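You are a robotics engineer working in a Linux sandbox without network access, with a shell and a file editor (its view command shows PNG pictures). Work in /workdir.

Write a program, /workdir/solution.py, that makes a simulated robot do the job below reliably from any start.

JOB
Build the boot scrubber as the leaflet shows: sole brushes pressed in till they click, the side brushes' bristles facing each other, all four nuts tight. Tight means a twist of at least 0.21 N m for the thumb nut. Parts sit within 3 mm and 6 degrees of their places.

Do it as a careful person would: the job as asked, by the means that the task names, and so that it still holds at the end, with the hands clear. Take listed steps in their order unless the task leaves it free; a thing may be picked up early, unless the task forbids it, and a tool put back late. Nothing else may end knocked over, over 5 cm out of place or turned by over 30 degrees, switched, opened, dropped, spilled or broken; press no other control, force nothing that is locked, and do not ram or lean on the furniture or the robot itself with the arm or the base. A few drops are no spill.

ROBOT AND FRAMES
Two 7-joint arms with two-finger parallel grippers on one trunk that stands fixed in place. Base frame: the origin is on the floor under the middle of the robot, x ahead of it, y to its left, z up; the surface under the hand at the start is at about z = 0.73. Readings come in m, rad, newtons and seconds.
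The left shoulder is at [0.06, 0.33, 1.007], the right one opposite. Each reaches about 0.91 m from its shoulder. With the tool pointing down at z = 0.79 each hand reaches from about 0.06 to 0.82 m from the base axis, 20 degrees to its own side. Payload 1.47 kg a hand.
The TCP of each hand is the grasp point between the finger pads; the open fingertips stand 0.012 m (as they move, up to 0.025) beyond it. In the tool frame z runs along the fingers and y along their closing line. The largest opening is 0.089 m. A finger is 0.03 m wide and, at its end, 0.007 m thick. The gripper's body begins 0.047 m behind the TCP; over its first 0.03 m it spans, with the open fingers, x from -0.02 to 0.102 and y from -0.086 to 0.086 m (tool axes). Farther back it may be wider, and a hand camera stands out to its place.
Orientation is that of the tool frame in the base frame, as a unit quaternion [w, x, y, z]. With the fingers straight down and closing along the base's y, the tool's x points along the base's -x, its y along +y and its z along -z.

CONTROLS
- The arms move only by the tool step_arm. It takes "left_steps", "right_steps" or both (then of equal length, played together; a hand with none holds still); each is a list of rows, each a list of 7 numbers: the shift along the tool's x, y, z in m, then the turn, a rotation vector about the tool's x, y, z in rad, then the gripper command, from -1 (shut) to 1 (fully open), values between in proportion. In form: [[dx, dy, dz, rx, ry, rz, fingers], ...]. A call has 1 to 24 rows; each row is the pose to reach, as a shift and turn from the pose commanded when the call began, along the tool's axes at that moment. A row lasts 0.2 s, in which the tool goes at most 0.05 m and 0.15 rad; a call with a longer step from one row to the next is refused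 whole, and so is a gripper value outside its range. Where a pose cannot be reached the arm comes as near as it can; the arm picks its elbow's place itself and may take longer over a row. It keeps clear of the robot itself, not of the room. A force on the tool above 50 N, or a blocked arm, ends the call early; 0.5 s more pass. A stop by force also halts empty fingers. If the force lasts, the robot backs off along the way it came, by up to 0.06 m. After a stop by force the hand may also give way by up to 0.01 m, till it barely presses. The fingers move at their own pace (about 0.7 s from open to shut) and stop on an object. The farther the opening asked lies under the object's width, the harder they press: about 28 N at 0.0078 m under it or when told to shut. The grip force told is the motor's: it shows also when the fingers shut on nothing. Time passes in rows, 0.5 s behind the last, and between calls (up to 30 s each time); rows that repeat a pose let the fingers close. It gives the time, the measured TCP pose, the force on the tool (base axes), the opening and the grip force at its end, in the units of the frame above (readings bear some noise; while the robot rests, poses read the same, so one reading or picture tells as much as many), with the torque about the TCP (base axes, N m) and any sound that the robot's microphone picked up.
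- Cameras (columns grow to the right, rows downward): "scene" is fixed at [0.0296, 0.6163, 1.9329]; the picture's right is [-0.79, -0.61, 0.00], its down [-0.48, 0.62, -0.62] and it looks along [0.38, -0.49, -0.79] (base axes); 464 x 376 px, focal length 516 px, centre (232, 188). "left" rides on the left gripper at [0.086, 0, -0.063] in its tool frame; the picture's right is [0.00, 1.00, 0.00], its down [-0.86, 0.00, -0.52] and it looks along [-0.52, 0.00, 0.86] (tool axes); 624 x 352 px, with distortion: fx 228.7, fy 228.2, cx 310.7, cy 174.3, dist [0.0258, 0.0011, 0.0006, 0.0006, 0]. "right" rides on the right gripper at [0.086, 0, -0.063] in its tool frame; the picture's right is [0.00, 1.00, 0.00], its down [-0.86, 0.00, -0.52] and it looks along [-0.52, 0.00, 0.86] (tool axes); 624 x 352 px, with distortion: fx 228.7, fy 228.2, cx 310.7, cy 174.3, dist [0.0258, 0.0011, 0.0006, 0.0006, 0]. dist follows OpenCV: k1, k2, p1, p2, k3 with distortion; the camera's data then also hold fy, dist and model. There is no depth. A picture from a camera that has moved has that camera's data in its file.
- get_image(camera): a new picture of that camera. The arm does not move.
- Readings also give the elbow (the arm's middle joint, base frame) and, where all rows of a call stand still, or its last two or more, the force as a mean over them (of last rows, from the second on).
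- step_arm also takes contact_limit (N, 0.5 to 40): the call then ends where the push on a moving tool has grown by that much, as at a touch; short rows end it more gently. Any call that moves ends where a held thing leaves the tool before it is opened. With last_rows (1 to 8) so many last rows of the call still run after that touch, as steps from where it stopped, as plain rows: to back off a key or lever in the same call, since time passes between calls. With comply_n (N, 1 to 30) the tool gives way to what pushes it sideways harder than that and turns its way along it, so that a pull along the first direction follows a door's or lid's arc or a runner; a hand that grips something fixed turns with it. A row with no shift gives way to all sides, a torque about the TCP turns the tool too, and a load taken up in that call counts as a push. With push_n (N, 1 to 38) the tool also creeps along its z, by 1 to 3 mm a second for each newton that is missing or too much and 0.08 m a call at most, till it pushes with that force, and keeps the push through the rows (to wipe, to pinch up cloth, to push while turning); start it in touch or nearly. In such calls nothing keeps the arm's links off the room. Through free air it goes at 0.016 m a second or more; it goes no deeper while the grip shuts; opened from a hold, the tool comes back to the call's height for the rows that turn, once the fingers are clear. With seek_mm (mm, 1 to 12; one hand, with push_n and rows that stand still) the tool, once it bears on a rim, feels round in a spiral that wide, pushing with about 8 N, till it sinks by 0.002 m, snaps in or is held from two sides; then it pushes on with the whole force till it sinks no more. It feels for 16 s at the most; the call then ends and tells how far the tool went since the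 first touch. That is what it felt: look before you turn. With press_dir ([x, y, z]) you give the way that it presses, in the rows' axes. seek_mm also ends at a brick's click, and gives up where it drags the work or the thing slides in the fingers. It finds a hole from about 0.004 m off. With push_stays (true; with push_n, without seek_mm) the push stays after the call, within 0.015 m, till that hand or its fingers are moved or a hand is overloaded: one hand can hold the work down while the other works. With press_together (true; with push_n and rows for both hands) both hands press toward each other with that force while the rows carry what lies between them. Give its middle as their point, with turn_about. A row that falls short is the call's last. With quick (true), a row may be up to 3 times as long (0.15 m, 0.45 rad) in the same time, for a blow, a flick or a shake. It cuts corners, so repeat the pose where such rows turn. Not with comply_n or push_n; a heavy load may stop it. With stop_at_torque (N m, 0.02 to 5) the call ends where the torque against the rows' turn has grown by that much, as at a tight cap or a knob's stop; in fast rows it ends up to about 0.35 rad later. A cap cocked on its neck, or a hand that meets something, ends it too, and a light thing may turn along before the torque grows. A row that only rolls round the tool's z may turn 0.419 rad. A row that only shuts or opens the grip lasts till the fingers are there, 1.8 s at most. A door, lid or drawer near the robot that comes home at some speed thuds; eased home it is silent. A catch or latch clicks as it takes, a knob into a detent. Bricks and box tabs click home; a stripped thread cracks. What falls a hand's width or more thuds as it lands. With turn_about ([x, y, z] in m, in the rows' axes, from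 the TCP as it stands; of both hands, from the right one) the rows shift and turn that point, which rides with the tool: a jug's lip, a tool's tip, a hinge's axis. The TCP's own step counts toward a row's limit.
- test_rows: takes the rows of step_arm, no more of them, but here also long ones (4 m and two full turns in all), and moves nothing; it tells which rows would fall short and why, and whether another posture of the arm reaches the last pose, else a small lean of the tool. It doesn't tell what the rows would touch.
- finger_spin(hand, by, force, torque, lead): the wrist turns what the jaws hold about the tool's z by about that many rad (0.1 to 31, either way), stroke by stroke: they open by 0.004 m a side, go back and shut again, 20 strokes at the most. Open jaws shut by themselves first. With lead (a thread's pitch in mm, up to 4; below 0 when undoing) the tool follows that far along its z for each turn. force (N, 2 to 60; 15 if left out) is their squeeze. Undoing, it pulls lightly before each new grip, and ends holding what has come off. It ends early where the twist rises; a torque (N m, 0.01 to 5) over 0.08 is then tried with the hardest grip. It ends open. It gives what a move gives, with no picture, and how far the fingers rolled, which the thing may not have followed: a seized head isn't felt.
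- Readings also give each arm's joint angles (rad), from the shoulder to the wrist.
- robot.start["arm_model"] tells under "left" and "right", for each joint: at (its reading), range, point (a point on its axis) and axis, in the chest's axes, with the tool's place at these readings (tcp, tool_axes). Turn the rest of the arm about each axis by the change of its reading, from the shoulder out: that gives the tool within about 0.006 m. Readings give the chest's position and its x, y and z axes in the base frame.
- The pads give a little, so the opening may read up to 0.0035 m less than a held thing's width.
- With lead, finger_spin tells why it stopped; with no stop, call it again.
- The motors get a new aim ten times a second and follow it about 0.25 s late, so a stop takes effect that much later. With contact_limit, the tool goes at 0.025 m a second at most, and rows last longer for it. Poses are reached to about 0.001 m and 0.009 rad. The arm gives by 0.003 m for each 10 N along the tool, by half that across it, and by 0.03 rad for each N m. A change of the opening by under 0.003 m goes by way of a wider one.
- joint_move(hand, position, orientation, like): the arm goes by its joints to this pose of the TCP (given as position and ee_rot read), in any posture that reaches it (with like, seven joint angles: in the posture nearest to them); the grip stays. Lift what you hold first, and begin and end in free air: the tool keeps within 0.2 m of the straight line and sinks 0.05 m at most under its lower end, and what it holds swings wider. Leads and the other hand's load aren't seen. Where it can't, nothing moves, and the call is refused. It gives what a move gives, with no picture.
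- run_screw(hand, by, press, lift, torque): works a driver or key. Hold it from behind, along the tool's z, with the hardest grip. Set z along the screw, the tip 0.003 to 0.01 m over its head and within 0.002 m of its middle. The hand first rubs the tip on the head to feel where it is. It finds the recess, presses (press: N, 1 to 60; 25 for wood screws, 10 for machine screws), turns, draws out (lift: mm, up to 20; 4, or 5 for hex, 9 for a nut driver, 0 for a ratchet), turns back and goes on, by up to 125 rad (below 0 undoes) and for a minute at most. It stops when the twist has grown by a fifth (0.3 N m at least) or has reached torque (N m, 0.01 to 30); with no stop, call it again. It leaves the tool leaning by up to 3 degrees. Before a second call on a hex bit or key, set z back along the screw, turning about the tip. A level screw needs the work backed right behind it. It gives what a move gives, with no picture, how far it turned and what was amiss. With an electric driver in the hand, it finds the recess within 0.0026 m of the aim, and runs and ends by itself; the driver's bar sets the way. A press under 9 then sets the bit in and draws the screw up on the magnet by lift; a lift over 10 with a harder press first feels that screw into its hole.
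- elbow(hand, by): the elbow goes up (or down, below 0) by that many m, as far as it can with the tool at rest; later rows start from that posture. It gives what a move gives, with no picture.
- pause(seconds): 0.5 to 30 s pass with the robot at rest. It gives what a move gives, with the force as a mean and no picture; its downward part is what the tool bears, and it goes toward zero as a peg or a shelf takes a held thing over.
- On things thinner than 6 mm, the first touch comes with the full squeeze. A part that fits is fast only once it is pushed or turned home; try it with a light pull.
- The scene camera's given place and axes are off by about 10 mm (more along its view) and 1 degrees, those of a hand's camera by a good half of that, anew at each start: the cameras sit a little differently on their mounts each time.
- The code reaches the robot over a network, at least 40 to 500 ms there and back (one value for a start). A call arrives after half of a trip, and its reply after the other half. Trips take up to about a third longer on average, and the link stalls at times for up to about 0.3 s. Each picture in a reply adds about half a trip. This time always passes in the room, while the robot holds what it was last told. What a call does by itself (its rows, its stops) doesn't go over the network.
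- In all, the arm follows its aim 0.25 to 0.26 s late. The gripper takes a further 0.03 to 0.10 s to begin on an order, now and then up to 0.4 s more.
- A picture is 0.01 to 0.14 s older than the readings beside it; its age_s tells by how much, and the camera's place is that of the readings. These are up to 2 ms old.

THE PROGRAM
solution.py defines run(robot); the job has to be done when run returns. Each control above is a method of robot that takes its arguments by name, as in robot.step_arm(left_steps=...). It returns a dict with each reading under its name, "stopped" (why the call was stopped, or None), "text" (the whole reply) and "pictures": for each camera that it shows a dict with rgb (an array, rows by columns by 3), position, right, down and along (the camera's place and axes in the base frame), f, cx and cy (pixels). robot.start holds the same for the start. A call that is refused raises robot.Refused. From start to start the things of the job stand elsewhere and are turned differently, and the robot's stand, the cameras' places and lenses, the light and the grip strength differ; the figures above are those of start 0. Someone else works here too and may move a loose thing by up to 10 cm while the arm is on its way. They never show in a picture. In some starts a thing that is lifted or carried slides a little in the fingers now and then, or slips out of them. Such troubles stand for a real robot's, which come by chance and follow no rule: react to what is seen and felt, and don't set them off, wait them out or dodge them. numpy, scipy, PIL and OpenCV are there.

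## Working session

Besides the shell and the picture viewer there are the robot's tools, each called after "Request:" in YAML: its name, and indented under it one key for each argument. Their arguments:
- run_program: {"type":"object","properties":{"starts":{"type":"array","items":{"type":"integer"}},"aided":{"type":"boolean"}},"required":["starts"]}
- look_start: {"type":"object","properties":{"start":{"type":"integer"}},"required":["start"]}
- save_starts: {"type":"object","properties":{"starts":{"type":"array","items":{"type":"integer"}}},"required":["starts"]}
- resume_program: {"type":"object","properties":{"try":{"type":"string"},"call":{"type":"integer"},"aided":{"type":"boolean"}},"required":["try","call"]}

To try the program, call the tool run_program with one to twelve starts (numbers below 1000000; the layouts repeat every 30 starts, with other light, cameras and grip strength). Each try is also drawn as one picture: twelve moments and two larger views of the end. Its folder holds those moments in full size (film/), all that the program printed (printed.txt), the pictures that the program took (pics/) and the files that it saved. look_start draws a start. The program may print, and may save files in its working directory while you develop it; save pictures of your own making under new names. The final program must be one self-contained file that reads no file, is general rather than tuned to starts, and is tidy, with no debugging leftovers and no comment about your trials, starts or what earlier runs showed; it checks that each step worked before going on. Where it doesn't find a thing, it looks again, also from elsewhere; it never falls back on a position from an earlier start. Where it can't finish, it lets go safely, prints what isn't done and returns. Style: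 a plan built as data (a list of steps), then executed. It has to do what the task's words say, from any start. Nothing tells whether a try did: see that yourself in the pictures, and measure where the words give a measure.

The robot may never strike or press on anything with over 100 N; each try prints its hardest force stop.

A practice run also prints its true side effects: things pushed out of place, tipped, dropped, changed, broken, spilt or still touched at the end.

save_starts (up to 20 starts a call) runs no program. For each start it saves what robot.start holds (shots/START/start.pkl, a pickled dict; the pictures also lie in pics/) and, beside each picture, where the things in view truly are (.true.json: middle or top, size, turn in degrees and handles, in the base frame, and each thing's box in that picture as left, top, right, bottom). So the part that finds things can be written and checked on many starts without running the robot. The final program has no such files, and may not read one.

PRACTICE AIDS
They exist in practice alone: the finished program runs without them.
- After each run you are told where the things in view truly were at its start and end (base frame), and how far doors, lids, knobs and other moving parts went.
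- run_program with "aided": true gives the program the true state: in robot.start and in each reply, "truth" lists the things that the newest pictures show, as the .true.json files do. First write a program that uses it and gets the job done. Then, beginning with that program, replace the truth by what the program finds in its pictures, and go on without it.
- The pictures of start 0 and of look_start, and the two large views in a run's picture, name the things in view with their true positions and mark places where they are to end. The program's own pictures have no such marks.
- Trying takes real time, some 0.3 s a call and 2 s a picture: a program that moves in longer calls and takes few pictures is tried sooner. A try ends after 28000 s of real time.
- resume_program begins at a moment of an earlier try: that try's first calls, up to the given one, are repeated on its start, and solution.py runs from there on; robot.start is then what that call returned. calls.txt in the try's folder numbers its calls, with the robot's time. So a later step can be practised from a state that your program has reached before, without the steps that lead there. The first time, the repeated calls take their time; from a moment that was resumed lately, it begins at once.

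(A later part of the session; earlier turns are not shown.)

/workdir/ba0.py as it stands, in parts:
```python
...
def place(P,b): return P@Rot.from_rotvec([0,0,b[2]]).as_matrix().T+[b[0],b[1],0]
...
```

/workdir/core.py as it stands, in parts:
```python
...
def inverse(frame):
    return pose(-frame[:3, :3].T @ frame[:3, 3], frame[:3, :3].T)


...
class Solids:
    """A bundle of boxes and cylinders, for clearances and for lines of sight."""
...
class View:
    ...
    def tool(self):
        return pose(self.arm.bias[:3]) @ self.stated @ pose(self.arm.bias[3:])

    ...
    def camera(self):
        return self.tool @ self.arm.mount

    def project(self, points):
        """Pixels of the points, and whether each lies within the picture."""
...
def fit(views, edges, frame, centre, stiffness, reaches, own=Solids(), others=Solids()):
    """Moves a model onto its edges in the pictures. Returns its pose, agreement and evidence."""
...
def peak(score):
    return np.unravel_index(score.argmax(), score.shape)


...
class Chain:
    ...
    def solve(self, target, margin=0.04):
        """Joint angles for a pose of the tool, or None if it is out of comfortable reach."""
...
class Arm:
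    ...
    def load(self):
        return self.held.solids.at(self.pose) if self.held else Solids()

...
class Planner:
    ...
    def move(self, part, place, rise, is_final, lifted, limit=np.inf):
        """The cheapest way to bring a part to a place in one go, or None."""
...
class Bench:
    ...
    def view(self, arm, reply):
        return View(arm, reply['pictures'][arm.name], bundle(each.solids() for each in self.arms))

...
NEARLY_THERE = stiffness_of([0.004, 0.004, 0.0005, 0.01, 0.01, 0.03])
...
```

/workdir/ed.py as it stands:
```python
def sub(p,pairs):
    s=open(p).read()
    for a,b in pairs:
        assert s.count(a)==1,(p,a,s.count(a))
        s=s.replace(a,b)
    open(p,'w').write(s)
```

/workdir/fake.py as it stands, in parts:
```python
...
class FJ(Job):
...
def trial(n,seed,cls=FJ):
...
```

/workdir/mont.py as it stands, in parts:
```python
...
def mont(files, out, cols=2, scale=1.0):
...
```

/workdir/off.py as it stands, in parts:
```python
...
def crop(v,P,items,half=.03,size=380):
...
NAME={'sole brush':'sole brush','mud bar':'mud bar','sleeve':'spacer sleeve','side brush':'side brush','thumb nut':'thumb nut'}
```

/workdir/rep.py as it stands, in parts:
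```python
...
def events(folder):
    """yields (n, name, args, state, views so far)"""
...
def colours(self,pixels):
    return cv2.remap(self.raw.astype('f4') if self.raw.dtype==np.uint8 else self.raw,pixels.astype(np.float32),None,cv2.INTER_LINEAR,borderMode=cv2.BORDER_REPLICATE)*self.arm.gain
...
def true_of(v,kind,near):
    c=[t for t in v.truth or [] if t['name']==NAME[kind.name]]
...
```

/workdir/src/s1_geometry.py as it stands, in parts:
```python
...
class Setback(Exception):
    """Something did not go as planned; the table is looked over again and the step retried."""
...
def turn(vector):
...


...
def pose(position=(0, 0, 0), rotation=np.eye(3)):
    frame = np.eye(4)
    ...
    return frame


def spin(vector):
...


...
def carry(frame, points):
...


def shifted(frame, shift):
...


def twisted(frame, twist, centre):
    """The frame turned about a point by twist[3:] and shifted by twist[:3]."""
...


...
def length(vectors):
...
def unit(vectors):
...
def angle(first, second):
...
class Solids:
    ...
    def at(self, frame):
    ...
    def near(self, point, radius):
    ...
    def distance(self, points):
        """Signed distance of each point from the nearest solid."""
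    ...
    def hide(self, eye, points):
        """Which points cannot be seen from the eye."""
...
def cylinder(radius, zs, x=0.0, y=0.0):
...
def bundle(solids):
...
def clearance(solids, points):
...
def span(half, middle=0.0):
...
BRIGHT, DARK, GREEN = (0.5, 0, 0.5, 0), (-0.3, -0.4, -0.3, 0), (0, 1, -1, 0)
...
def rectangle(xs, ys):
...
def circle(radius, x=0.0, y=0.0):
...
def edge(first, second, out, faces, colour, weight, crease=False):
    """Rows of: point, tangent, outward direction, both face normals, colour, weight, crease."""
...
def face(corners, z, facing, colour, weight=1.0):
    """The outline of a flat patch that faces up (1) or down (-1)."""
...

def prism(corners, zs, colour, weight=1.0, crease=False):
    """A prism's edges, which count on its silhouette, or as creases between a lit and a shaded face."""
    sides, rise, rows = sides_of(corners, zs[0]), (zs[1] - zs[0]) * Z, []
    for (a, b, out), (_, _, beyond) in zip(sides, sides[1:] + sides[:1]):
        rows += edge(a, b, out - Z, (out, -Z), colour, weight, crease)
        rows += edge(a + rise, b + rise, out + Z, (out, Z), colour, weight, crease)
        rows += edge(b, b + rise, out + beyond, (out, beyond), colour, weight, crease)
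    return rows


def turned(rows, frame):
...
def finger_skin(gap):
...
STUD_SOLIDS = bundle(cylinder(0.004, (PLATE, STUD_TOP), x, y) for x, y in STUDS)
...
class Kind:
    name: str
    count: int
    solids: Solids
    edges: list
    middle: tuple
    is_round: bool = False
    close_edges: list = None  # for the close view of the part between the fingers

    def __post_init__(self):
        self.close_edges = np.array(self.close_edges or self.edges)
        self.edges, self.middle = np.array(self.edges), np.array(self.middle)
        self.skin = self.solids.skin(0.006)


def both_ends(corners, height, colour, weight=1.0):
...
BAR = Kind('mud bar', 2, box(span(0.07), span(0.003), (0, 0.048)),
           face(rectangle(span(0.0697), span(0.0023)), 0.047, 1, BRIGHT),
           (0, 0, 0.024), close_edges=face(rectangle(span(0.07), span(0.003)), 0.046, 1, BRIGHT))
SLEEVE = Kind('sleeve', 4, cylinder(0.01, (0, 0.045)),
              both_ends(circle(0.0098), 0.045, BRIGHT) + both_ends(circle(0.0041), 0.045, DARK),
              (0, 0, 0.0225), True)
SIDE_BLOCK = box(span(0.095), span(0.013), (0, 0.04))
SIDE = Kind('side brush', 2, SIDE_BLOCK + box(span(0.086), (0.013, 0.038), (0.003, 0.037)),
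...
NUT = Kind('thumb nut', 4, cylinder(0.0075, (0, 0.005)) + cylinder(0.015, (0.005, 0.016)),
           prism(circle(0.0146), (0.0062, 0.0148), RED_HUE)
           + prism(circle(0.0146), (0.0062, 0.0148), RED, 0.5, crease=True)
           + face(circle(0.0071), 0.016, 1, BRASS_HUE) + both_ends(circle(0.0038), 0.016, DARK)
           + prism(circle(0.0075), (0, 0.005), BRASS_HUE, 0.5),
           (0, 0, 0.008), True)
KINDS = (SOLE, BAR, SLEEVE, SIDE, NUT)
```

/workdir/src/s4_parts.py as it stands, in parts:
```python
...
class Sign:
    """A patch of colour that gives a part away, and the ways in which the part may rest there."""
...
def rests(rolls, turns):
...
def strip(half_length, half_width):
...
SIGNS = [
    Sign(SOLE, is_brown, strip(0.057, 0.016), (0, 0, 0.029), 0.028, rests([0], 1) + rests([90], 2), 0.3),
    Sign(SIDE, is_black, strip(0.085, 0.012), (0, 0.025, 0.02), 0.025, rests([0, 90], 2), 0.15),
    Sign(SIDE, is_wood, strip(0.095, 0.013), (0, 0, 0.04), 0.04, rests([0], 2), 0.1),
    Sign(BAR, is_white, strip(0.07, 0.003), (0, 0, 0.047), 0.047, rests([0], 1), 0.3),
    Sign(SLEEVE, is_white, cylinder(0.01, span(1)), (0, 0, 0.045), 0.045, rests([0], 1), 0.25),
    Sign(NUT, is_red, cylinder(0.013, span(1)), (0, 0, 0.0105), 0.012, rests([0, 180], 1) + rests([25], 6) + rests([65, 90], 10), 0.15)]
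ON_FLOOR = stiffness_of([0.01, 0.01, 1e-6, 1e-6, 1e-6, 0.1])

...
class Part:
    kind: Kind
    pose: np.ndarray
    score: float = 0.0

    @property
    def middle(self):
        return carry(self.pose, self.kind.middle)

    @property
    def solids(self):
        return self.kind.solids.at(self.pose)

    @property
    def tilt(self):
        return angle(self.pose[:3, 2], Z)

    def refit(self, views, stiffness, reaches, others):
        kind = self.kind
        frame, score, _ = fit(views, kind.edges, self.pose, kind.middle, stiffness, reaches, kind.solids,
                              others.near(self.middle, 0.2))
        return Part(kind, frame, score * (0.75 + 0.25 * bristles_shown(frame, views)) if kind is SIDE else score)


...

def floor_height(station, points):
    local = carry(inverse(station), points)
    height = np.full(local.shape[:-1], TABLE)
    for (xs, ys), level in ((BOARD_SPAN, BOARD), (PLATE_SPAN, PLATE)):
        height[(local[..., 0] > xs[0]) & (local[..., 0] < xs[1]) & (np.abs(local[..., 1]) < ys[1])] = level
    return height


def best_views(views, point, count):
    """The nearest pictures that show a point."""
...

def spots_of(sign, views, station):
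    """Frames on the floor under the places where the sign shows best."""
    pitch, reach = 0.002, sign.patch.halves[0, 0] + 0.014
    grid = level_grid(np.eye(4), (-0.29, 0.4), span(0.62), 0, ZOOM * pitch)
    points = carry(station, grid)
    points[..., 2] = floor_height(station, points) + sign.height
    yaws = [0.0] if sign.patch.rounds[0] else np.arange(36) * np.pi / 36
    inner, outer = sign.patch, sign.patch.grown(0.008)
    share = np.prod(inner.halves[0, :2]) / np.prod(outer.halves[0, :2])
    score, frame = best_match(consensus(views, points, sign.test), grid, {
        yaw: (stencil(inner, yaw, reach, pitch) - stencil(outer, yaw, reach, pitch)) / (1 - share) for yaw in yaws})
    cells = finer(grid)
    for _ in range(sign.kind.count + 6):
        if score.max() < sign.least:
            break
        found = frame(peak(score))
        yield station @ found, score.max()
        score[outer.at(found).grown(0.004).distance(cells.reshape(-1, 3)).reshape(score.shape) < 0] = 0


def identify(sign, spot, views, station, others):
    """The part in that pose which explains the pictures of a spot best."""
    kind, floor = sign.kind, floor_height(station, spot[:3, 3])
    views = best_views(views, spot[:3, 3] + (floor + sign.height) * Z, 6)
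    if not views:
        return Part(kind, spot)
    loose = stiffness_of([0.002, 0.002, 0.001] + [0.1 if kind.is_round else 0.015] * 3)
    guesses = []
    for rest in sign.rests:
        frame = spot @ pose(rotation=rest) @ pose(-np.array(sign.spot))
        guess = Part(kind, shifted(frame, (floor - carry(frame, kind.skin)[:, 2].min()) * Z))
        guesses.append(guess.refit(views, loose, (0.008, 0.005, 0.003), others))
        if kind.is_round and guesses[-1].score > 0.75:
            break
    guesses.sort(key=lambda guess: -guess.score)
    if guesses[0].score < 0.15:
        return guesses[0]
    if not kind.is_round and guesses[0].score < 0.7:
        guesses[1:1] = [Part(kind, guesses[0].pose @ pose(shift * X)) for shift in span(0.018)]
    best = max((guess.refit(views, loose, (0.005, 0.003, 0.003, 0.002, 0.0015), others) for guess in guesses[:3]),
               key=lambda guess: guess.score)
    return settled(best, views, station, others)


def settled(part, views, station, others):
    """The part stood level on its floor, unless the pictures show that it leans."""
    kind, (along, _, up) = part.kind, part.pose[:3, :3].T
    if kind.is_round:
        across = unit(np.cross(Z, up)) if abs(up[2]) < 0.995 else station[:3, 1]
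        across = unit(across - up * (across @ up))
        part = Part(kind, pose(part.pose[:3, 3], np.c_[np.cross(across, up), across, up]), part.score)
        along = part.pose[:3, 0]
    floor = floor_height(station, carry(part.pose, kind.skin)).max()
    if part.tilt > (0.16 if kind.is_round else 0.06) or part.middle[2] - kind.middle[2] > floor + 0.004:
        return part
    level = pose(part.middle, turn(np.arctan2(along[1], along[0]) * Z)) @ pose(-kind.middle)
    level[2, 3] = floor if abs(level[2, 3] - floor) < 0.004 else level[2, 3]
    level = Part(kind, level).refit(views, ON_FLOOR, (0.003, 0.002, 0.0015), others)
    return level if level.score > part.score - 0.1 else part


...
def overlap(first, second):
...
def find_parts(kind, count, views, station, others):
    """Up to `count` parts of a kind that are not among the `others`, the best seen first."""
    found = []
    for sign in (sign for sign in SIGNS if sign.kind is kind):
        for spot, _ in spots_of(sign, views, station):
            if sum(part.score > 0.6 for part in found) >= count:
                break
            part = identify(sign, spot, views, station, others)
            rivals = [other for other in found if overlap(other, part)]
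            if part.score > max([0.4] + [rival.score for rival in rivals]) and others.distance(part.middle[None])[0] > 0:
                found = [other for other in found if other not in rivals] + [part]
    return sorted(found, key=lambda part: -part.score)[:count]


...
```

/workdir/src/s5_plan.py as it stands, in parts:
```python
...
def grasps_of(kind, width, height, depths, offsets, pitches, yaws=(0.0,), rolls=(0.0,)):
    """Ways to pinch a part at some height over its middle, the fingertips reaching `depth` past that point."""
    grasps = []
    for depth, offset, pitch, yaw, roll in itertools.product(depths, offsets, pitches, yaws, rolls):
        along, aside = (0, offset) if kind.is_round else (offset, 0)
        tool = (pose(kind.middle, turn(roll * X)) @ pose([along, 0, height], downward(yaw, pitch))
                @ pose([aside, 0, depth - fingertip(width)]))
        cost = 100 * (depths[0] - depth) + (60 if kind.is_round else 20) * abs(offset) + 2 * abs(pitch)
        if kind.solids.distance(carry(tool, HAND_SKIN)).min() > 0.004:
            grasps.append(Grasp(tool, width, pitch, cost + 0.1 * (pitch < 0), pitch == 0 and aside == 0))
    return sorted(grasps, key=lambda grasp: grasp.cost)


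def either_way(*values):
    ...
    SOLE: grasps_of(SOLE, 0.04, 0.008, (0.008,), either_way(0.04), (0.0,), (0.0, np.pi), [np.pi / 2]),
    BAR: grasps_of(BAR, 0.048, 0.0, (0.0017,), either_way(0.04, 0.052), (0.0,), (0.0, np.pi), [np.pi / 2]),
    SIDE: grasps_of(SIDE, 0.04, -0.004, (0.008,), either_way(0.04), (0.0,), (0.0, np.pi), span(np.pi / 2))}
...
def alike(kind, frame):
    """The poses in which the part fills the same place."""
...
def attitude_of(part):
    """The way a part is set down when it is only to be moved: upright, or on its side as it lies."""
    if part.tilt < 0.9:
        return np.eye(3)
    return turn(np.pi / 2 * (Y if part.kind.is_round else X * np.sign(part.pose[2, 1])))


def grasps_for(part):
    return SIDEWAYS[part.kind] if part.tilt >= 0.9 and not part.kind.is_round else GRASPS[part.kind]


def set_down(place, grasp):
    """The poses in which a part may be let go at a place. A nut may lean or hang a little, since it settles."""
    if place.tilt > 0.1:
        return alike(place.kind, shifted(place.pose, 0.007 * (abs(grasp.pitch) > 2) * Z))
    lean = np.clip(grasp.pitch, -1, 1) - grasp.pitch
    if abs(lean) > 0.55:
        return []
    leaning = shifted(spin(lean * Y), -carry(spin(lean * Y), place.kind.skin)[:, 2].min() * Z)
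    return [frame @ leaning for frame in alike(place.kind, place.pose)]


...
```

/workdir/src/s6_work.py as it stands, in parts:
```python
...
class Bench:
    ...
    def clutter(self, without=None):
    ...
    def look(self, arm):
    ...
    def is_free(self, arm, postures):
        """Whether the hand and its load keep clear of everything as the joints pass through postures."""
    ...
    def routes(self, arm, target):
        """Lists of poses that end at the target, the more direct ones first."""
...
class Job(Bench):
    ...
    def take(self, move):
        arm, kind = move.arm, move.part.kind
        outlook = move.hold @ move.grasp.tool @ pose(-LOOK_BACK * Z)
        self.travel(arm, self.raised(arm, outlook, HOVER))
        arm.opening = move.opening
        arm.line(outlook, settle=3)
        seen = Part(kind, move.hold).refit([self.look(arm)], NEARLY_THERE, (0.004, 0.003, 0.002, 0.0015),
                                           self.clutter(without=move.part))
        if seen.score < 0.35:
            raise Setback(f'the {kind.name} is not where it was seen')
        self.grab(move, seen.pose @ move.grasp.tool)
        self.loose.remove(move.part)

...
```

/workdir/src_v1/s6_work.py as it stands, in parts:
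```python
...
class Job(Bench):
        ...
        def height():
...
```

View /workdir/v/a.png

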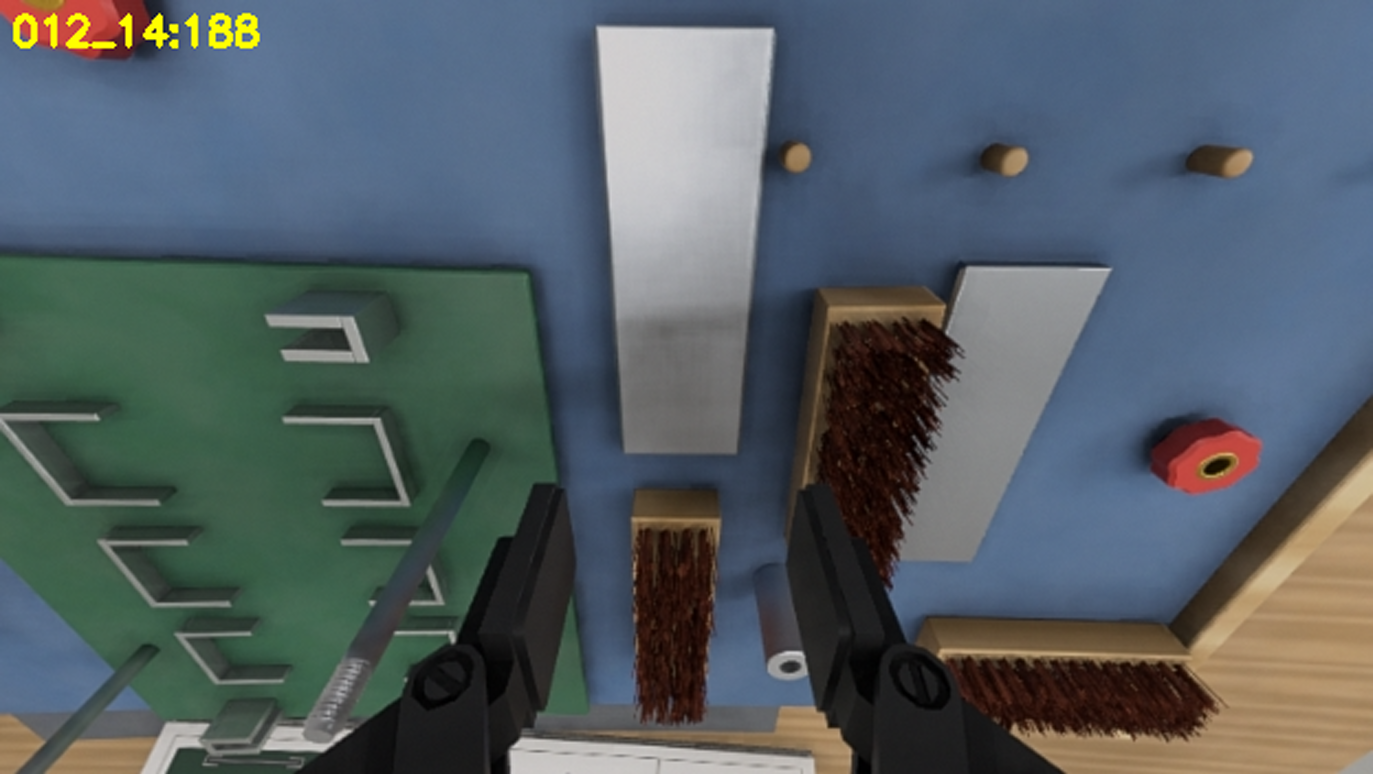

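```bash
cd /workdir; cp -r src src_v2; cat > e1.py <<'E'
from ed import sub
sub('src/s1_geometry.py',[
("""    close_edges: list = None  # for the close view of the part between the fingers
""","""    close_edges: list = None  # for the close view of the part between the fingers
    lying_edges: list = None  # for a polished part on its side, where other faces catch the light
"""),
("""        self.close_edges = np.array(self.close_edges or self.edges)
""","""        self.close_edges, self.lying_edges = (np.array(own or self.edges) for own in (self.close_edges, self.lying_edges))
"""),
("""close_edges=face(rectangle(span(0.07), span(0.003)), 0.046, 1, BRIGHT))
""","""close_edges=face(rectangle(span(0.07), span(0.003)), 0.046, 1, BRIGHT),
           lying_edges=turned(both_ends(rectangle(span(0.07), (0.0003, 0.0477)), 0.006, BRIGHT),
                              pose(0.003 * Y, turn(np.pi / 2 * X))))
"""),
("""              (0, 0, 0.0225), True)
""","""              (0, 0, 0.0225), True,
              lying_edges=prism(circle(0.0093), (0.0003, 0.0447), BRIGHT) + both_ends(circle(0.0041), 0.045, DARK, 0.5))
"""),
])
sub('src/s4_parts.py',[
("""    Sign(SLEEVE, is_white, cylinder(0.01, span(1)), (0, 0, 0.045), 0.045, rests([0], 1), 0.25),
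""","""    Sign(BAR, is_white, strip(0.07, 0.024), (0, 0.003, 0.024), 0.008, rests([90, 70], 1) + rests([110], 1), 0.3),
    Sign(SLEEVE, is_white, cylinder(0.01, span(1)), (0, 0, 0.045), 0.045, rests([0], 1), 0.25),
    Sign(SLEEVE, is_white, strip(0.0225, 0.007), (0, 0, 0.0225), 0.016, [turn(np.pi / 2 * Y)], 0.25),
"""),
("""ON_FLOOR = stiffness_of""","""PERCHES = (0.0, 0.02, 0.04, 0.06, 0.08, 0.1)  # how far above the floor a part may have come to rest
ON_FLOOR = stiffness_of"""),
("""    def refit(self, views, stiffness, reaches, others):
        kind = self.kind
        frame, score, _ = fit(views, kind.edges, self.pose, kind.middle, stiffness, reaches, kind.solids,
                              others.near(self.middle, 0.2))
""","""    @property
    def is_toppled(self):
        return self.tilt > 0.9

    def refit(self, views, stiffness, reaches, others):
        kind = self.kind
        frame, score, _ = fit(views, kind.lying_edges if self.is_toppled else kind.edges, self.pose, kind.middle,
                              stiffness, reaches, kind.solids, others.near(self.middle, 0.2))
"""),
("""def floor_height(""","""def bluntness(view, bar, height):
    \"\"\"How widely the picture smears the long edge at some height of a bar that lies flat.\"\"\"
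    across = np.linspace(-0.004, 0.004, 33)
    points = carry(bar.pose, [[[x, 0.003 * np.sign(bar.pose[2, 1]), height + z] for z in across]
                              for x in np.linspace(-0.06, 0.06, 60)])
    pixels, seen = view.project(points)
    seen = seen.all(1) & ~view.blockers.hide(view.camera[:3, 3], points[:, 0])
    change = np.abs(np.diff(view.colours(pixels), axis=1)).sum(2)[seen] ** 2
    return np.median(change.sum(1) / change.max(1)) if seen.any() else np.nan


def floor_height("""),
("""def spots_of(sign, views, station):
    \"\"\"Frames on the floor under the places where the sign shows best.\"\"\"
""","""def spots_of(sign, views, station, perch):
    \"\"\"Frames under the places where the sign shows best, if it stands on a perch of some height.\"\"\"
"""),
("""floor_height(station, points) + sign.height
""","""floor_height(station, points) + perch + sign.height
"""),
("""        found = frame(peak(score))
        yield station @ found, score.max()
""","""        found = frame(peak(score))
        yield shifted(station @ found, (floor_height(np.eye(4), found[:3, 3]) + perch) * Z)
"""),
("""    kind, floor = sign.kind, floor_height(station, spot[:3, 3])
    views = best_views(views, spot[:3, 3] + (floor + sign.height) * Z, 6)
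""","""    kind, views = sign.kind, best_views(views, carry(spot, sign.height * Z), 6)
"""),
("""(floor - carry(frame, kind.skin)[:, 2].min())""","""(spot[2, 3] - carry(frame, kind.skin)[:, 2].min())"""),
("""    \"\"\"The part stood level on its floor, unless the pictures show that it leans.\"\"\"
    kind, (along, _, up) = part.kind, part.pose[:3, :3].T
""","""    \"\"\"The part laid squarely on its floor, unless the pictures show that it leans or rests on something.\"\"\"
    kind, up = part.kind, part.pose[:3, 2]
"""),
("""        along = part.pose[:3, 0]
    floor = floor_height(station, carry(part.pose, kind.skin)).max()
    if part.tilt > (0.16 if kind.is_round else 0.06) or part.middle[2] - kind.middle[2] > floor + 0.004:
        return part
    level = pose(part.middle, turn(np.arctan2(along[1], along[0]) * Z)) @ pose(-kind.middle)
    level[2, 3] = floor if abs(level[2, 3] - floor) < 0.004 else level[2, 3]
    level = Part(kind, level).refit(views, ON_FLOOR, (0.003, 0.002, 0.0015), others)
""","""    top = max((sign * axis for axis in part.pose[:3, :3].T for sign in (1, -1)), key=lambda axis: axis[2])
    level = twisted(part.pose, np.r_[0, 0, 0, angle(top, Z) * unit(np.cross(top, Z))], part.middle)
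    points = carry(level, kind.skin)
    gap = (points[:, 2] - floor_height(station, points)).min()
    if angle(top, Z) > (0.16 if kind.is_round else 0.06) or gap > 0.004:
        return part
    level = Part(kind, shifted(level, -gap * (gap > -0.004) * Z)).refit(views, ON_FLOOR, (0.003, 0.002, 0.0015), others)
"""),
("""    for sign in (sign for sign in SIGNS if sign.kind is kind):
        for spot, _ in spots_of(sign, views, station):
            if sum(part.score > 0.6 for part in found) >= count:
                break
            part = identify(sign, spot, views, station, others)
            rivals = [other for other in found if overlap(other, part)]
            if part.score > max([0.4] + [rival.score for rival in rivals]) and others.distance(part.middle[None])[0] > 0:
                found = [other for other in found if other not in rivals] + [part]
""","""    spots = ((sign, spot) for perch in PERCHES for sign in SIGNS if sign.kind is kind
             for spot in spots_of(sign, views, station, perch))
    for sign, spot in spots if count else ():
        taken = others + bundle(part.solids for part in found if part.score > 0.6)
        if clearance(taken, carry(spot, [0.8 * sign.height * Z])) > 0:
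            part = identify(sign, spot, views, station, others)
            rivals = [other for other in found if overlap(other, part)]
            if part.score > max([0.4] + [rival.score for rival in rivals]) and clearance(others, part.middle[None]) > 0:
                found = [other for other in found if other not in rivals] + [part]
        if sum(part.score > 0.6 for part in found) >= count:
            break
"""),
])
sub('src/s5_plan.py',[
("""BAR: grasps_of(BAR, 0.048, 0.0, (0.0017,), either_way(0.04, 0.052), (0.0,), (0.0, np.pi), [np.pi / 2]),""",
"""BAR: grasps_of(BAR, 0.048, 0.0, (0.0017, 0.0), either_way(0.04, 0.052), (0.0,), (0.0, np.pi), [np.pi / 2]),"""),
("""    if part.tilt < 0.9:
        return np.eye(3)
""","""    if not part.is_toppled:
        return np.eye(3)
"""),
("if part.tilt >= 0.9 and not","if part.is_toppled and not"),
("""    \"\"\"The poses in which a part may be let go at a place. A nut may lean or hang a little, since it settles.\"\"\"
    if place.tilt > 0.1:
        return alike(place.kind, shifted(place.pose, 0.007 * (abs(grasp.pitch) > 2) * Z))
    lean = np.clip(grasp.pitch, -1, 1) - grasp.pitch
    if abs(lean) > 0.55:
        return []
    leaning = shifted(spin(lean * Y), -carry(spin(lean * Y), place.kind.skin)[:, 2].min() * Z)
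    return [frame @ leaning for frame in alike(place.kind, place.pose)]
""","""    \"\"\"The poses in which a part may be let go at a place. A nut may lean there, since it topples onto its boss.\"\"\"
    lean = np.clip(grasp.pitch, -1.05, 1.05) - grasp.pitch
    if place.kind is not NUT or place.is_toppled or not lean:
        return alike(place.kind, place.pose)
    lowest = min(carry(spin(lean * Y), NUT.skin)[:, 2].min(),
                 carry(spin(lean * Y) @ grasp.tool, finger_skin(grasp.width))[:, 2].min() - 0.002)
    return [frame @ shifted(spin(lean * Y), -lowest * Z) for frame in alike(NUT, place.pose)]
"""),
("""cost + 0.1 * (pitch < 0)""","""cost + 0.1 * (pitch < 0)"""),
])
E
python e1.py; cat v/fake_all.txt | tail -n +4
cat > t_top.py <<'E'
from rep import *
import sys
for f,(a,b) in (('runs/012_start0',(123,164)),('runs/012_start14',(119,160))):
    ev,views,arms=events(f); S=[e for e in ev if e[1]=='>mark'][0][3]['station']
    V=[v for v in views if a<=v.n<=b]; T={}
    for v in V:
        for t in v.truth: T[t['name'],tuple(np.round(t['centre'],2))]=t
    for W in (V[:10],V[10:]):
      for kind in KINDS:
        t0=time.time(); P=find_parts(kind,kind.count,W,S,STUD_SOLIDS.at(S)); out=[]
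        for p in P:
            t=min((t for t in T.values() if t['name']==NAME[kind.name]),key=lambda t:length(p.middle-t['centre']))
            out.append('%.2f e%.1f t%d/%d'%(p.score,1e3*length(p.middle-t['centre']),np.degrees(p.tilt),t['tilt']))
        print(f[-2:],len(W),kind.name,out,'%.0fs'%(time.time()-t0),flush=True)
E
export OMP_NUM_THREADS=1 OPENBLAS_NUM_THREADS=1; python t_top.py
```

```text
3/0 soL0.6 soL0.6 soL0.1 muR0.2 muR1.0 slL0.5 slL0.5 slL0.9 slL0.5 siR0.5 siR0.4 thL0.0 thR0.1 thR0.0 thL0.4  sw44 33s
4/0 soL0.6 soL0.6 soL0.1 muR0.2 muR0.2 slL0.5 slL0.5 slR0.5 slL0.5 siR0.2 siR0.2 thR0.1 thL0.0 thR0.4 thR4.6>thR3.5>thL0.0  sw47 39s
t0 10 sole brush ['0.77 e0.4 t0/0', '0.76 e0.1 t0/0', '0.70 e0.4 t0/0'] 4s
t0 10 mud bar ['0.94 e1.5 t76/75', '0.72 e0.6 t70/112'] 6s
t0 10 sleeve ['0.92 e0.5 t0/0', '0.92 e0.6 t0/0', '0.77 e1.0 t90/90', '0.70 e1.2 t90/90'] 4s
t0 10 side brush ['0.93 e0.5 t0/0', '0.73 e1.3 t9/14'] 4s
t0 10 thumb nut ['0.90 e0.3 t0/0', '0.89 e0.3 t0/0', '0.84 e0.2 t0/0'] 49s
t0 10 sole brush ['0.84 e0.2 t0/0', '0.75 e0.2 t0/0', '0.66 e0.8 t0/0'] 4s
t0 10 mud bar ['0.94 e1.1 t75/75', '0.70 e1.2 t69/112'] 7s
t0 10 sleeve ['0.94 e0.5 t0/0', '0.94 e0.6 t0/0', '0.70 e1.1 t90/90', '0.64 e1.1 t90/90'] 5s
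t0 10 side brush ['0.96 e0.5 t0/0', '0.65 e1.3 t6/14'] 9s
t0 10 thumb nut ['0.93 e0.3 t0/0', '0.91 e0.2 t0/0', '0.89 e0.2 t0/0'] 58s
14 10 sole brush ['0.85 e1.0 t0/0', '0.72 e0.3 t0/0', '0.71 e1.2 t0/0'] 4s
14 10 mud bar ['0.91 e1.4 t90/90', '0.76 e1.0 t89/90'] 6s
14 10 sleeve ['0.96 e0.8 t0/0', '0.94 e0.7 t0/0', '0.89 e0.7 t0/0', '0.62 e1.2 t89/90'] 4s
14 10 side brush ['0.91 e0.7 t0/0', '0.89 e0.8 t9/10'] 8s
14 10 thumb nut ['0.90 e0.5 t0/0', '0.88 e0.6 t0/0', '0.80 e0.6 t0/0', '0.75 e0.8 t0/0'] 1s
14 10 sole brush ['0.81 e0.7 t0/0', '0.80 e0.5 t0/0', '0.76 e1.0 t0/0'] 5s
14 10 mud bar ['0.81 e0.5 t89/90', '0.73 e0.2 t89/90'] 6s
14 10 sleeve ['0.96 e0.6 t0/0', '0.95 e0.6 t0/0', '0.95 e0.7 t0/0', '0.63 e1.1 t90/90'] 4s
14 10 side brush ['0.90 e0.5 t0/0', '0.84 e0.7 t9/10'] 8s
14 10 thumb nut ['0.92 e0.4 t0/0', '0.91 e0.8 t0/0', '0.90 e0.4 t0/0', '0.88 e0.5 t0/0'] 1s
```

```bash
cd /workdir; cat > t_top2.py <<'E'
from rep import *
ims=[]
for f,(a,b),ns in (('runs/012_start0',(123,164),(167,171,176,180)),('runs/012_start14',(119,160),(163,167))):
    ev,views,arms=events(f); S=[e for e in ev if e[1]=='>mark'][0][3]['station']
    V=[v for v in views if a<=v.n<=b][:10]; P=[p for p in find_parts(SLEEVE,4,V,S,STUD_SOLIDS.at(S)) if p.is_toppled]
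    for v in views:
        if v.n in ns:
            p=min(P,key=lambda p:length(p.middle-v.tool[:3,3])); q=p.refit([v],NEARLY_THERE,(.004,.003,.002,.0015),Solids()); t=true_of(v,SLEEVE,p.middle)
            print(v.n,'%.2f'%q.score,(p.middle-t['centre'])*1e3,(q.middle-t['centre'])*1e3,np.degrees(np.arctan2(q.pose[1,2],q.pose[0,2])).round(1),np.degrees(np.arctan2(p.pose[1,2],p.pose[0,2])).round(1),t['yaw'])
            ims.append(crop(v,q.middle,[(SLEEVE.lying_edges,q.pose,SLEEVE.solids,Solids())],.035))
    B=find_parts(BAR,2,V,S,STUD_SOLIDS.at(S))
    for v in views:
        if v.n>b+3:
          for p in B:
            loc=carry(inverse(p.pose),v.camera[:3,3])
            if length(loc)<.2:
                q=p.refit([v],NEARLY_THERE,(.004,.003,.002,.0015),Solids())
                print(v.n,'%.2f'%q.score,loc,'up',q.pose[:3,2],[round(float(bluntness(v,q,h)),2) for h in (0,.048)])
mont(ims,'v/a.png',3,1)
E
export OMP_NUM_THREADS=1 OPENBLAS_NUM_THREADS=1; python t_top2.py;  cat v/fake_all.txt | tail -n +6
```

```text
167 0.78 [0.596  0.0249 1.    ] [0.5574 0.3575 0.9305] 92.6 92.9 3.0
171 0.59 [0.596  0.0249 1.    ] [0.5672 0.6984 1.0965] 92.9 92.9 3.0
176 0.79 [-0.1038  0.1125  1.    ] [0.0173 0.5223 1.1141] 96.1 96.0 6.0
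180 0.50 [-0.1038  0.1125  1.    ] [-0.2039  0.3224  1.0608] 96.6 96.0 6.0
184 0.90 [-0.084   0.1521  0.0902] up [ 0.0051 -0.9691  0.2466] [5.36, 7.64]
192 0.59 [-0.0295  0.1813 -0.001 ] up [0.9413 0.0022 0.3376] [5.22, 5.34]
196 0.94 [-0.0612  0.1481  0.0598] up [ 0.0043 -0.9705  0.2412] [3.85, nan]
196 0.56 [-0.0827  0.1398  0.1149] up [0.9389 0.0097 0.344 ] [6.7, 8.96]
200 0.50 [-0.0846  0.1707  0.0408] up [0.9388 0.0109 0.3443] [5.12, 4.29]
209 0.55 [-0.0832  0.1687  0.0413] up [0.9394 0.0043 0.3427] [4.46, 4.12]
163 0.82 [0.3156 0.5682 1.    ] [ 0.6086 -0.4785  0.8809] 92.1 91.7 2.0
167 0.59 [0.3156 0.5682 1.    ] [ 0.3662 -0.3994  1.054 ] 92.3 91.7 2.0
172 0.70 [-0.0324  0.1709 -0.062 ] up [ 0.0126 -0.9998 -0.0156] [3.56, 3.14]
188 0.61 [-0.0584  0.1627  0.0243] up [ 0.0144 -0.9999 -0.0096] [4.7, 3.68]
222 0.01 [-0.0386  0.1719 -0.0393] up [ 0.0083 -0.9999 -0.0101] [6.72, 7.18]
5/0 soL0.6 soL0.6 soL0.5 muR0.2 muR0.2 slL0.5 slL0.5 slR0.6 slL0.5 siR0.2 siR0.2 thR0.0 thR0.3 thR0.3 thL1.2>thL0.0  sw45 34s
6/0 soL0.6 soL0.6 soL0.2 muR0.2 muR2.3 slR0.5 slL0.5 slR0.5 slL0.5 siR0.2 siR0.2 thR0.0 thR0.0 thL0.9>thR0.0 thR1.0>thL0.0 FAIL(the right arm has no free way)  sw46 49s
7/0 soL0.6 soL0.6 soL0.1 muR0.2 muR1.0 slL0.5 slL0.6 slR0.5 slL0.5 siR0.5 siR0.6 thL0.0 thL0.0 thR0.0 thR0.0  sw46 31s
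8/0 soR0.6 soL0.6 soR0.2 muR0.2 muR0.2 slR0.5 slL0.5 slR0.5 slR0.5 siR0.2 siR0.6 thR0.0 thR0.0 thR0.0 thR3.5>thR0.0  sw43 34s
9/0 soR0.6 soL0.6 soL0.4 muR0.2 muR0.2 slR0.5 slL0.5 slR0.5 slR1.0 siR0.2 siR0.4 thR0.0 thR0.0 thR0.0 thL0.5>thR0.0  sw44 41s
10/0 soL0.6 soL0.6 soR0.2 muR0.2 muR0.2 slL0.5 slL0.5 slL1.2 slL1.2 siR0.2 siR0.2 thR0.3 thR0.2 thL0.9 thL2.6>HIGH thL0.0  sw44 61s
11/0 soL0.6 soL0.6 soL0.1 muR0.2 muR0.2 slL0.5 slL0.5 slR0.5 slL0.5 siR0.3 siL0.3 thR0.0 thR0.0 thR0.2 thR0.6  sw44 28s
12/0 soR0.6 soL0.6 soL0.1 muR0.2 muR0.4 slL0.6 slL0.6 slR0.9 slL0.6 siR0.2 siR0.4 thL0.0 thR0.0 thR0.0 thR1.7  sw45 35s
13/0 soL0.6 soL0.6 soL0.1 muR0.2 muR0.2 slL0.5 slL0.5 slR0.6 slR1.1 siR0.3 siR0.2 thL0.0 thL0.0 thL0.0 thR0.2  sw44 33s
14/0 soL0.6 soL0.7 soL1.1 muR0.2 muR0.2 slL0.5 slL0.5 slR0.5 slL1.5 siR0.2 siR0.2 thL0.0 thL0.2 thR0.2 thR1.2  sw45 51s
15/0 soL0.6 soL0.6 soL0.1 muR0.2 muR0.2 slL0.5 slR0.5 slR0.5 slL0.5 siR0.2 siR0.3 thR0.0 thR0.0 thR0.0 thL0.0  sw48 32s
16/0 soL0.6 soL0.6 soL0.1 muR0.2 muR1.0 slL0.5 slL0.5 slR0.6 slL0.5 siR0.5 siR0.6 thL0.3 thR0.1 thR0.8 thR0.0  sw46 29s
17/0 soL0.6 soL0.7 soL0.2 muR0.2 muR0.2 slL0.6 slL0.5 slR0.6 slL0.5 siR0.2 siR0.2 thR0.2 thR0.8 thL1.9>thR0.0 thL2.5>thL0.0  sw49 35s
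```

View /workdir/v/a.png

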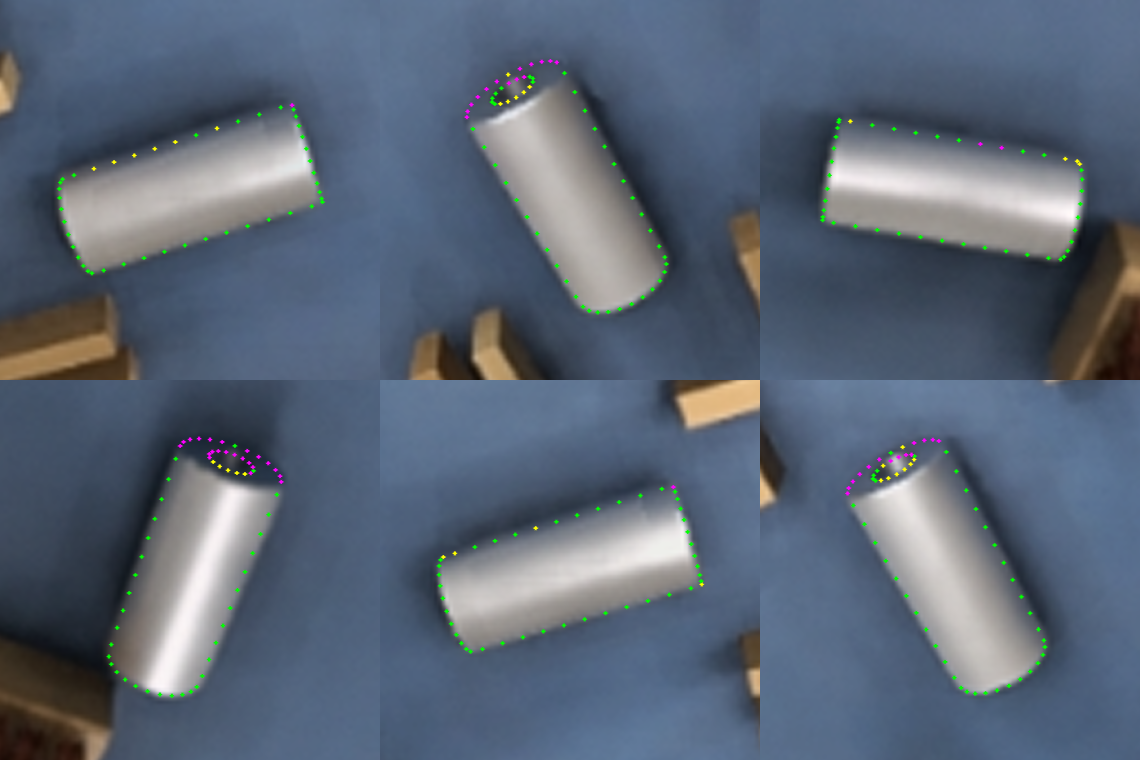

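```bash
cd /workdir; cat > e2.py <<'E'
from ed import sub
sub('src/s1_geometry.py',[
('''def prism(corners, zs, colour, weight=1.0, crease=False):
    """A prism's edges, which count on its silhouette, or as creases between a lit and a shaded face."""
''','''def prism(corners, zs, colour, weight=1.0, crease=False, ends=True):
    """A prism's edges, which count on its silhouette, or as creases between a lit and a shaded face.

    Without `ends` the silhouette is that of its sides alone.
    """
'''),
("""        rows += edge(a, b, out - Z, (out, -Z), colour, weight, crease)
        rows += edge(a + rise, b + rise, out + Z, (out, Z), colour, weight, crease)
""","""        rows += edge(a, b, ends * out - Z, (out, ends * -Z), colour, weight, crease)
        rows += edge(a + rise, b + rise, ends * out + Z, (out, ends * Z), colour, weight, crease)
"""),
("""              (0, 0, 0.0225), True,
              lying_edges=prism(circle(0.0093), (0.0003, 0.0447), BRIGHT) + both_ends(circle(0.0041), 0.045, DARK, 0.5))
""","""              (0, 0, 0.0225), True, lying_edges=prism(circle(0.0093), (0.0003, 0.0447), BRIGHT, ends=False))
"""),
])
sub('src/s6_work.py',[
("""        seen = Part(kind, move.hold).refit([self.look(arm)], NEARLY_THERE, (0.004, 0.003, 0.002, 0.0015),
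                                           self.clutter(without=move.part))
        if seen.score < 0.35:
            raise Setback(f'the {kind.name} is not where it was seen')
""","""        view = self.look(arm)
        seen = Part(kind, move.hold).refit([view], NEARLY_THERE, (0.004, 0.003, 0.002, 0.0015),
                                           self.clutter(without=move.part))
        if seen.score < 0.35:
            raise Setback(f'the {kind.name} is not where it was seen')
        if kind is BAR and seen.is_toppled and bluntness(view, seen, 0.0) > 1.05 * bluntness(view, seen, 0.048):
            move.part.pose = seen.pose @ pose(2 * BAR.middle, turn(np.pi * Y))
            raise Setback('the mud bar has its chamfered edge on the other side')
"""),
])
E
python e2.py; export OMP_NUM_THREADS=1 OPENBLAS_NUM_THREADS=1; python t_top2.py | head -4; cat > t9.py <<'E'
from fake import *
import traceback
class J(FJ):
    def swing(s,arm,target):
        try: return FJ.swing(s,arm,target)
        except Setback:
            print(arm.name,'from',arm.aim,arm.angles,'to',target); traceback.print_stack(limit=4)
            for route in s.routes(arm,target):
                P=[arm.chain.solve(f) for f in route]; print(len(route),[p is not None for p in P],all(p is not None for p in P) and [s.is_free(arm,[a,b]) for a,b in itertools.pairwise([arm.angles]+P)])
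            raise
print(trial(6,0,J).summary)
E
python t9.py; cat v/fake_all.txt | tail -n +19
```

```text
167 0.75 [ 0.575  -0.0102  1.    ] [0.4485 0.4436 1.0024] 92.5 93.0 3.0
171 0.75 [ 0.575  -0.0102  1.    ] [0.5866 1.0385 1.1923] 93.1 93.0 3.0
176 0.81 [-0.1018  0.3916  1.    ] [0.0334 0.5061 1.1154] 95.9 95.7 6.0
180 0.78 [-0.1018  0.3916  1.    ] [-0.2076 -0.1355  1.1894] 96.0 95.7 6.0
right from [[ 0.      1.      0.      0.289 ]
 [ 0.9553 -0.      0.2955  0.0089]
 [ 0.2955  0.     -0.9553  0.9088]
 [ 0.      0.      0.      1.    ]] [-1.2331  0.4929  2.1327  2.5738 -0.3938  0.6331 -0.3687] to [[-0.    1.    0.    0.3 ]
 [ 1.    0.    0.   -0.36]
 [ 0.    0.   -1.    1.22]
 [ 0.    0.    0.    1.  ]]
1 [True] [np.False_]
2 [True, True] [np.False_, np.True_]
2 [True, True] [np.False_, np.True_]
3 [True, True, True] [np.False_, np.True_, np.True_]
2 [True, True] [np.False_, np.True_]
2 [True, True] [np.False_, np.True_]
3 [True, True, True] [np.False_, np.True_, np.True_]
2 [True, True] [np.False_, np.True_]
2 [True, True] [np.False_, np.True_]
3 [True, True, True] [np.False_, np.True_, np.True_]
2 [True, True] [np.False_, np.True_]
2 [True, True] [np.False_, np.True_]
3 [True, True, True] [np.False_, np.True_, np.True_]
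4 [True, True, True, True] [np.False_, np.True_, np.True_, np.True_]
4 [True, True, True, True] [np.False_, np.True_, np.True_, np.True_]
4 [True, True, True, True] [np.False_, np.True_, np.True_, np.True_]
4 [True, True, True, True] [np.False_, np.True_, np.True_, np.True_]
6/0 soL0.6 soL0.6 soL0.2 muR0.2 muR2.3 slR0.5 slL0.5 slR0.5 slL0.5 siR0.2 siR0.2 thR0.0 thR0.0 thL0.9>thR0.0 thR1.0>thL0.0 FAIL(the right arm has no free way)  sw46 49s
18/0 soL0.6 soL0.6 soL0.1 muR0.2 muR0.2 slL0.5 slL0.5 slR0.5 slL1.0 siR0.2 siR0.2 thR0.1 thR0.0 thR0.0 thR2.4>thL0.1  sw45 36s
19/0 soL0.6 soL0.6 soL0.1 muR0.2 muR0.2 slL0.5 slL0.5 slR1.1 slL1.2 siR0.2 siR0.2 thR0.0 thR0.0 thR0.1 thR0.0  sw43 37s
20/0 soL0.6 soL0.6 soL0.1 muR0.2 muR1.0 slL0.5 slL0.5 slR0.5 slL0.6 siR0.5 siR0.6 thL0.0 thL0.1 thR0.0 thR0.0  sw46 26s  File "/workdir/core.py", line 1679, in take
    self.travel(arm, self.raised(arm, outlook, HOVER))
  File "/workdir/core.py", line 1517, in travel
    self.park(other)
  File "/workdir/core.py", line 1511, in park
    self.swing(arm, arm.rest)
  File "/workdir/t9.py", line 7, in swing
    print(arm.name,'from',arm.aim,arm.angles,'to',target); traceback.print_stack(limit=4)
```

```bash
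cd /workdir; cat > t10.py <<'E'
import pickle,numpy as np,glob
for f in ['runs/012_start0','runs/012_start14']+sorted(glob.glob('runs/011_*'))[:4]:
    log=pickle.load(open(f+'/rec.pkl','rb'))
    J=np.array([[r[a+'_joint angles'][2] for a in('left','right')] for n,k,r,t in log if 'left_joint angles' in r])
    print(f,np.percentile(abs(J[8:]),[50,90,99,100]).round(2))
E
python t10.py; python dump.py 012_start0 104 122 | cut -c1-200;  python dump.py 012_start14 104 116 | cut -c1-200
```

```text
runs/012_start0 [0.01 0.08 0.99 1.26]
runs/012_start14 [0.01 0.3  1.3  1.75]
runs/011_start11 [0.01 0.06 0.23 0.57]
runs/011_start13 [0.01 0.07 0.16 0.18]
runs/011_start14 [0.01 0.07 0.35 0.56]
runs/011_start15 [0.01 0.06 0.17 0.21]
104 step_ l 308.2 [565.5 275.5 776.3] F [ 0.6 -0.1  0.4] g59.7 {'contact_limit': 6} 
105 step_ l 310.1 [565.2 275.5 776.5] F [-0.2 -0.9  0.8] g35.8  
    <take  
106 step_ l 316.4 [576.9 345.7 793.3] F [0.3 0.  0.1] g35.8 {'contact_limit': 8} 
107 step_ l 321.8 [631.7 394.3 793.5] F [ 0.  -0.3 -0.4] g35.8 {'contact_limit': 8} 
108 step_ l 322.7 [634.3 397.4 793.1] F [-0.4 -0.2 -1. ] g35.8 {'contact_limit': 8} 
109 step_ l 323.7 [634.4 396.6 793.8] F [-0.8 -2.2  2.7] g65.5  
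110 step_ l 326.0 [635.6 396.7 925.8] F [-0.2 -0.3  1.2] g66.0  
    >take  
111 joint l 329.4 [ 299.7  359.9 1220.4] F [ 0.3 -0.2 -0.4] g66.0  
112 joint r 334.0 [ 597.7 -284.9  904.1] F [-0.6 -0.2  0. ] g49.4  
113 step_ r 335.6 [ 596.4 -285.7  851.7] F [0.3 0.3 0. ] g74.7  
114 pic right
115 step_ r 337.9 [ 597.5 -284.9  817.5] F [ 0.6  0.7 -0.6] g74.7 {'contact_limit': 6} 
116 step_ r 340.3 [ 597.9 -284.2  782.4] F [-0.7 -0.1  0.6] g74.7 {'contact_limit': 6} 
117 step_ r 342.1 [ 597.7 -284.4  782.4] F [ 0.4 -0.4  0.8] g51.0  
    <take  
118 step_ r 344.4 [ 598.6 -285.1  921.7] F [-0.1  0.2 -1.8] g51.0  
119 step_ l 345.6 [ 300.5  359.5 1220.3] F [ 0.8 -0.5  0.2] g88.9  
120 step_ r 346.8 [ 598.5 -284.9  922.2] F [1.2 0.9 0.5] g88.7  heard: thud
    >survey  
    >tour  
121 joint r 351.4 [ 299.4 -360.2 1220.3] F [0.1 0.1 0.2] g88.7  
122 joint l 357.1 [ 636.8  163.5 1000.3] F [ 0.2  0.  -0.9] g88.9  
104 step_ l 364.8 [394.6 359.3 789.4] F [-0.1  0.3  0.2] g27.7 {'contact_limit': 8} 
105 step_ l 366.3 [394.6 359.2 789.4] F [-0.7 -0.2  0.3] g59.3  
106 step_ l 368.9 [394.2 359.4 928.5] F [-0.1 -0.2  0. ] g59.3  
    >take  
107 joint l 372.2 [549.8 225.3 901.9] F [-0.5 -0.8  1. ] g59.3  
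108 step_ l 374.1 [550.5 224.9 845.3] F [-0.3  0.  -0.8] g59.3  
109 pic left
110 step_ l 377.1 [549.8 225.4 809.7] F [0.3 1.2 0.8] g59.3 {'contact_limit': 6} 
111 step_ l 379.8 [549.7 225.1 775.5] F [-0.1  0.5  1.1] g59.3 {'contact_limit': 6} 
112 step_ l 381.3 [549.9 225.  775.9] F [-0.2  0.   0.4] g0.0  
113 step_ l 382.9 [549.9 225.  775.9] F [-0.4 -0.8  0. ] g59.7  
114 step_ l 385.2 [549.9 225.6 844.5] F [ 0.2 -0.6 -0.9] g59.7  
    !take the fingers did not close on the sole brush 
115 step_ l 386.5 [550.1 225.5 844.7] F [ 0.5  0.1 -0.6] g88.6  
116 step_ l 388.2 [549.7 225.9 892.3] F [-0.9 -0.5 -0.8] g88.6  
```

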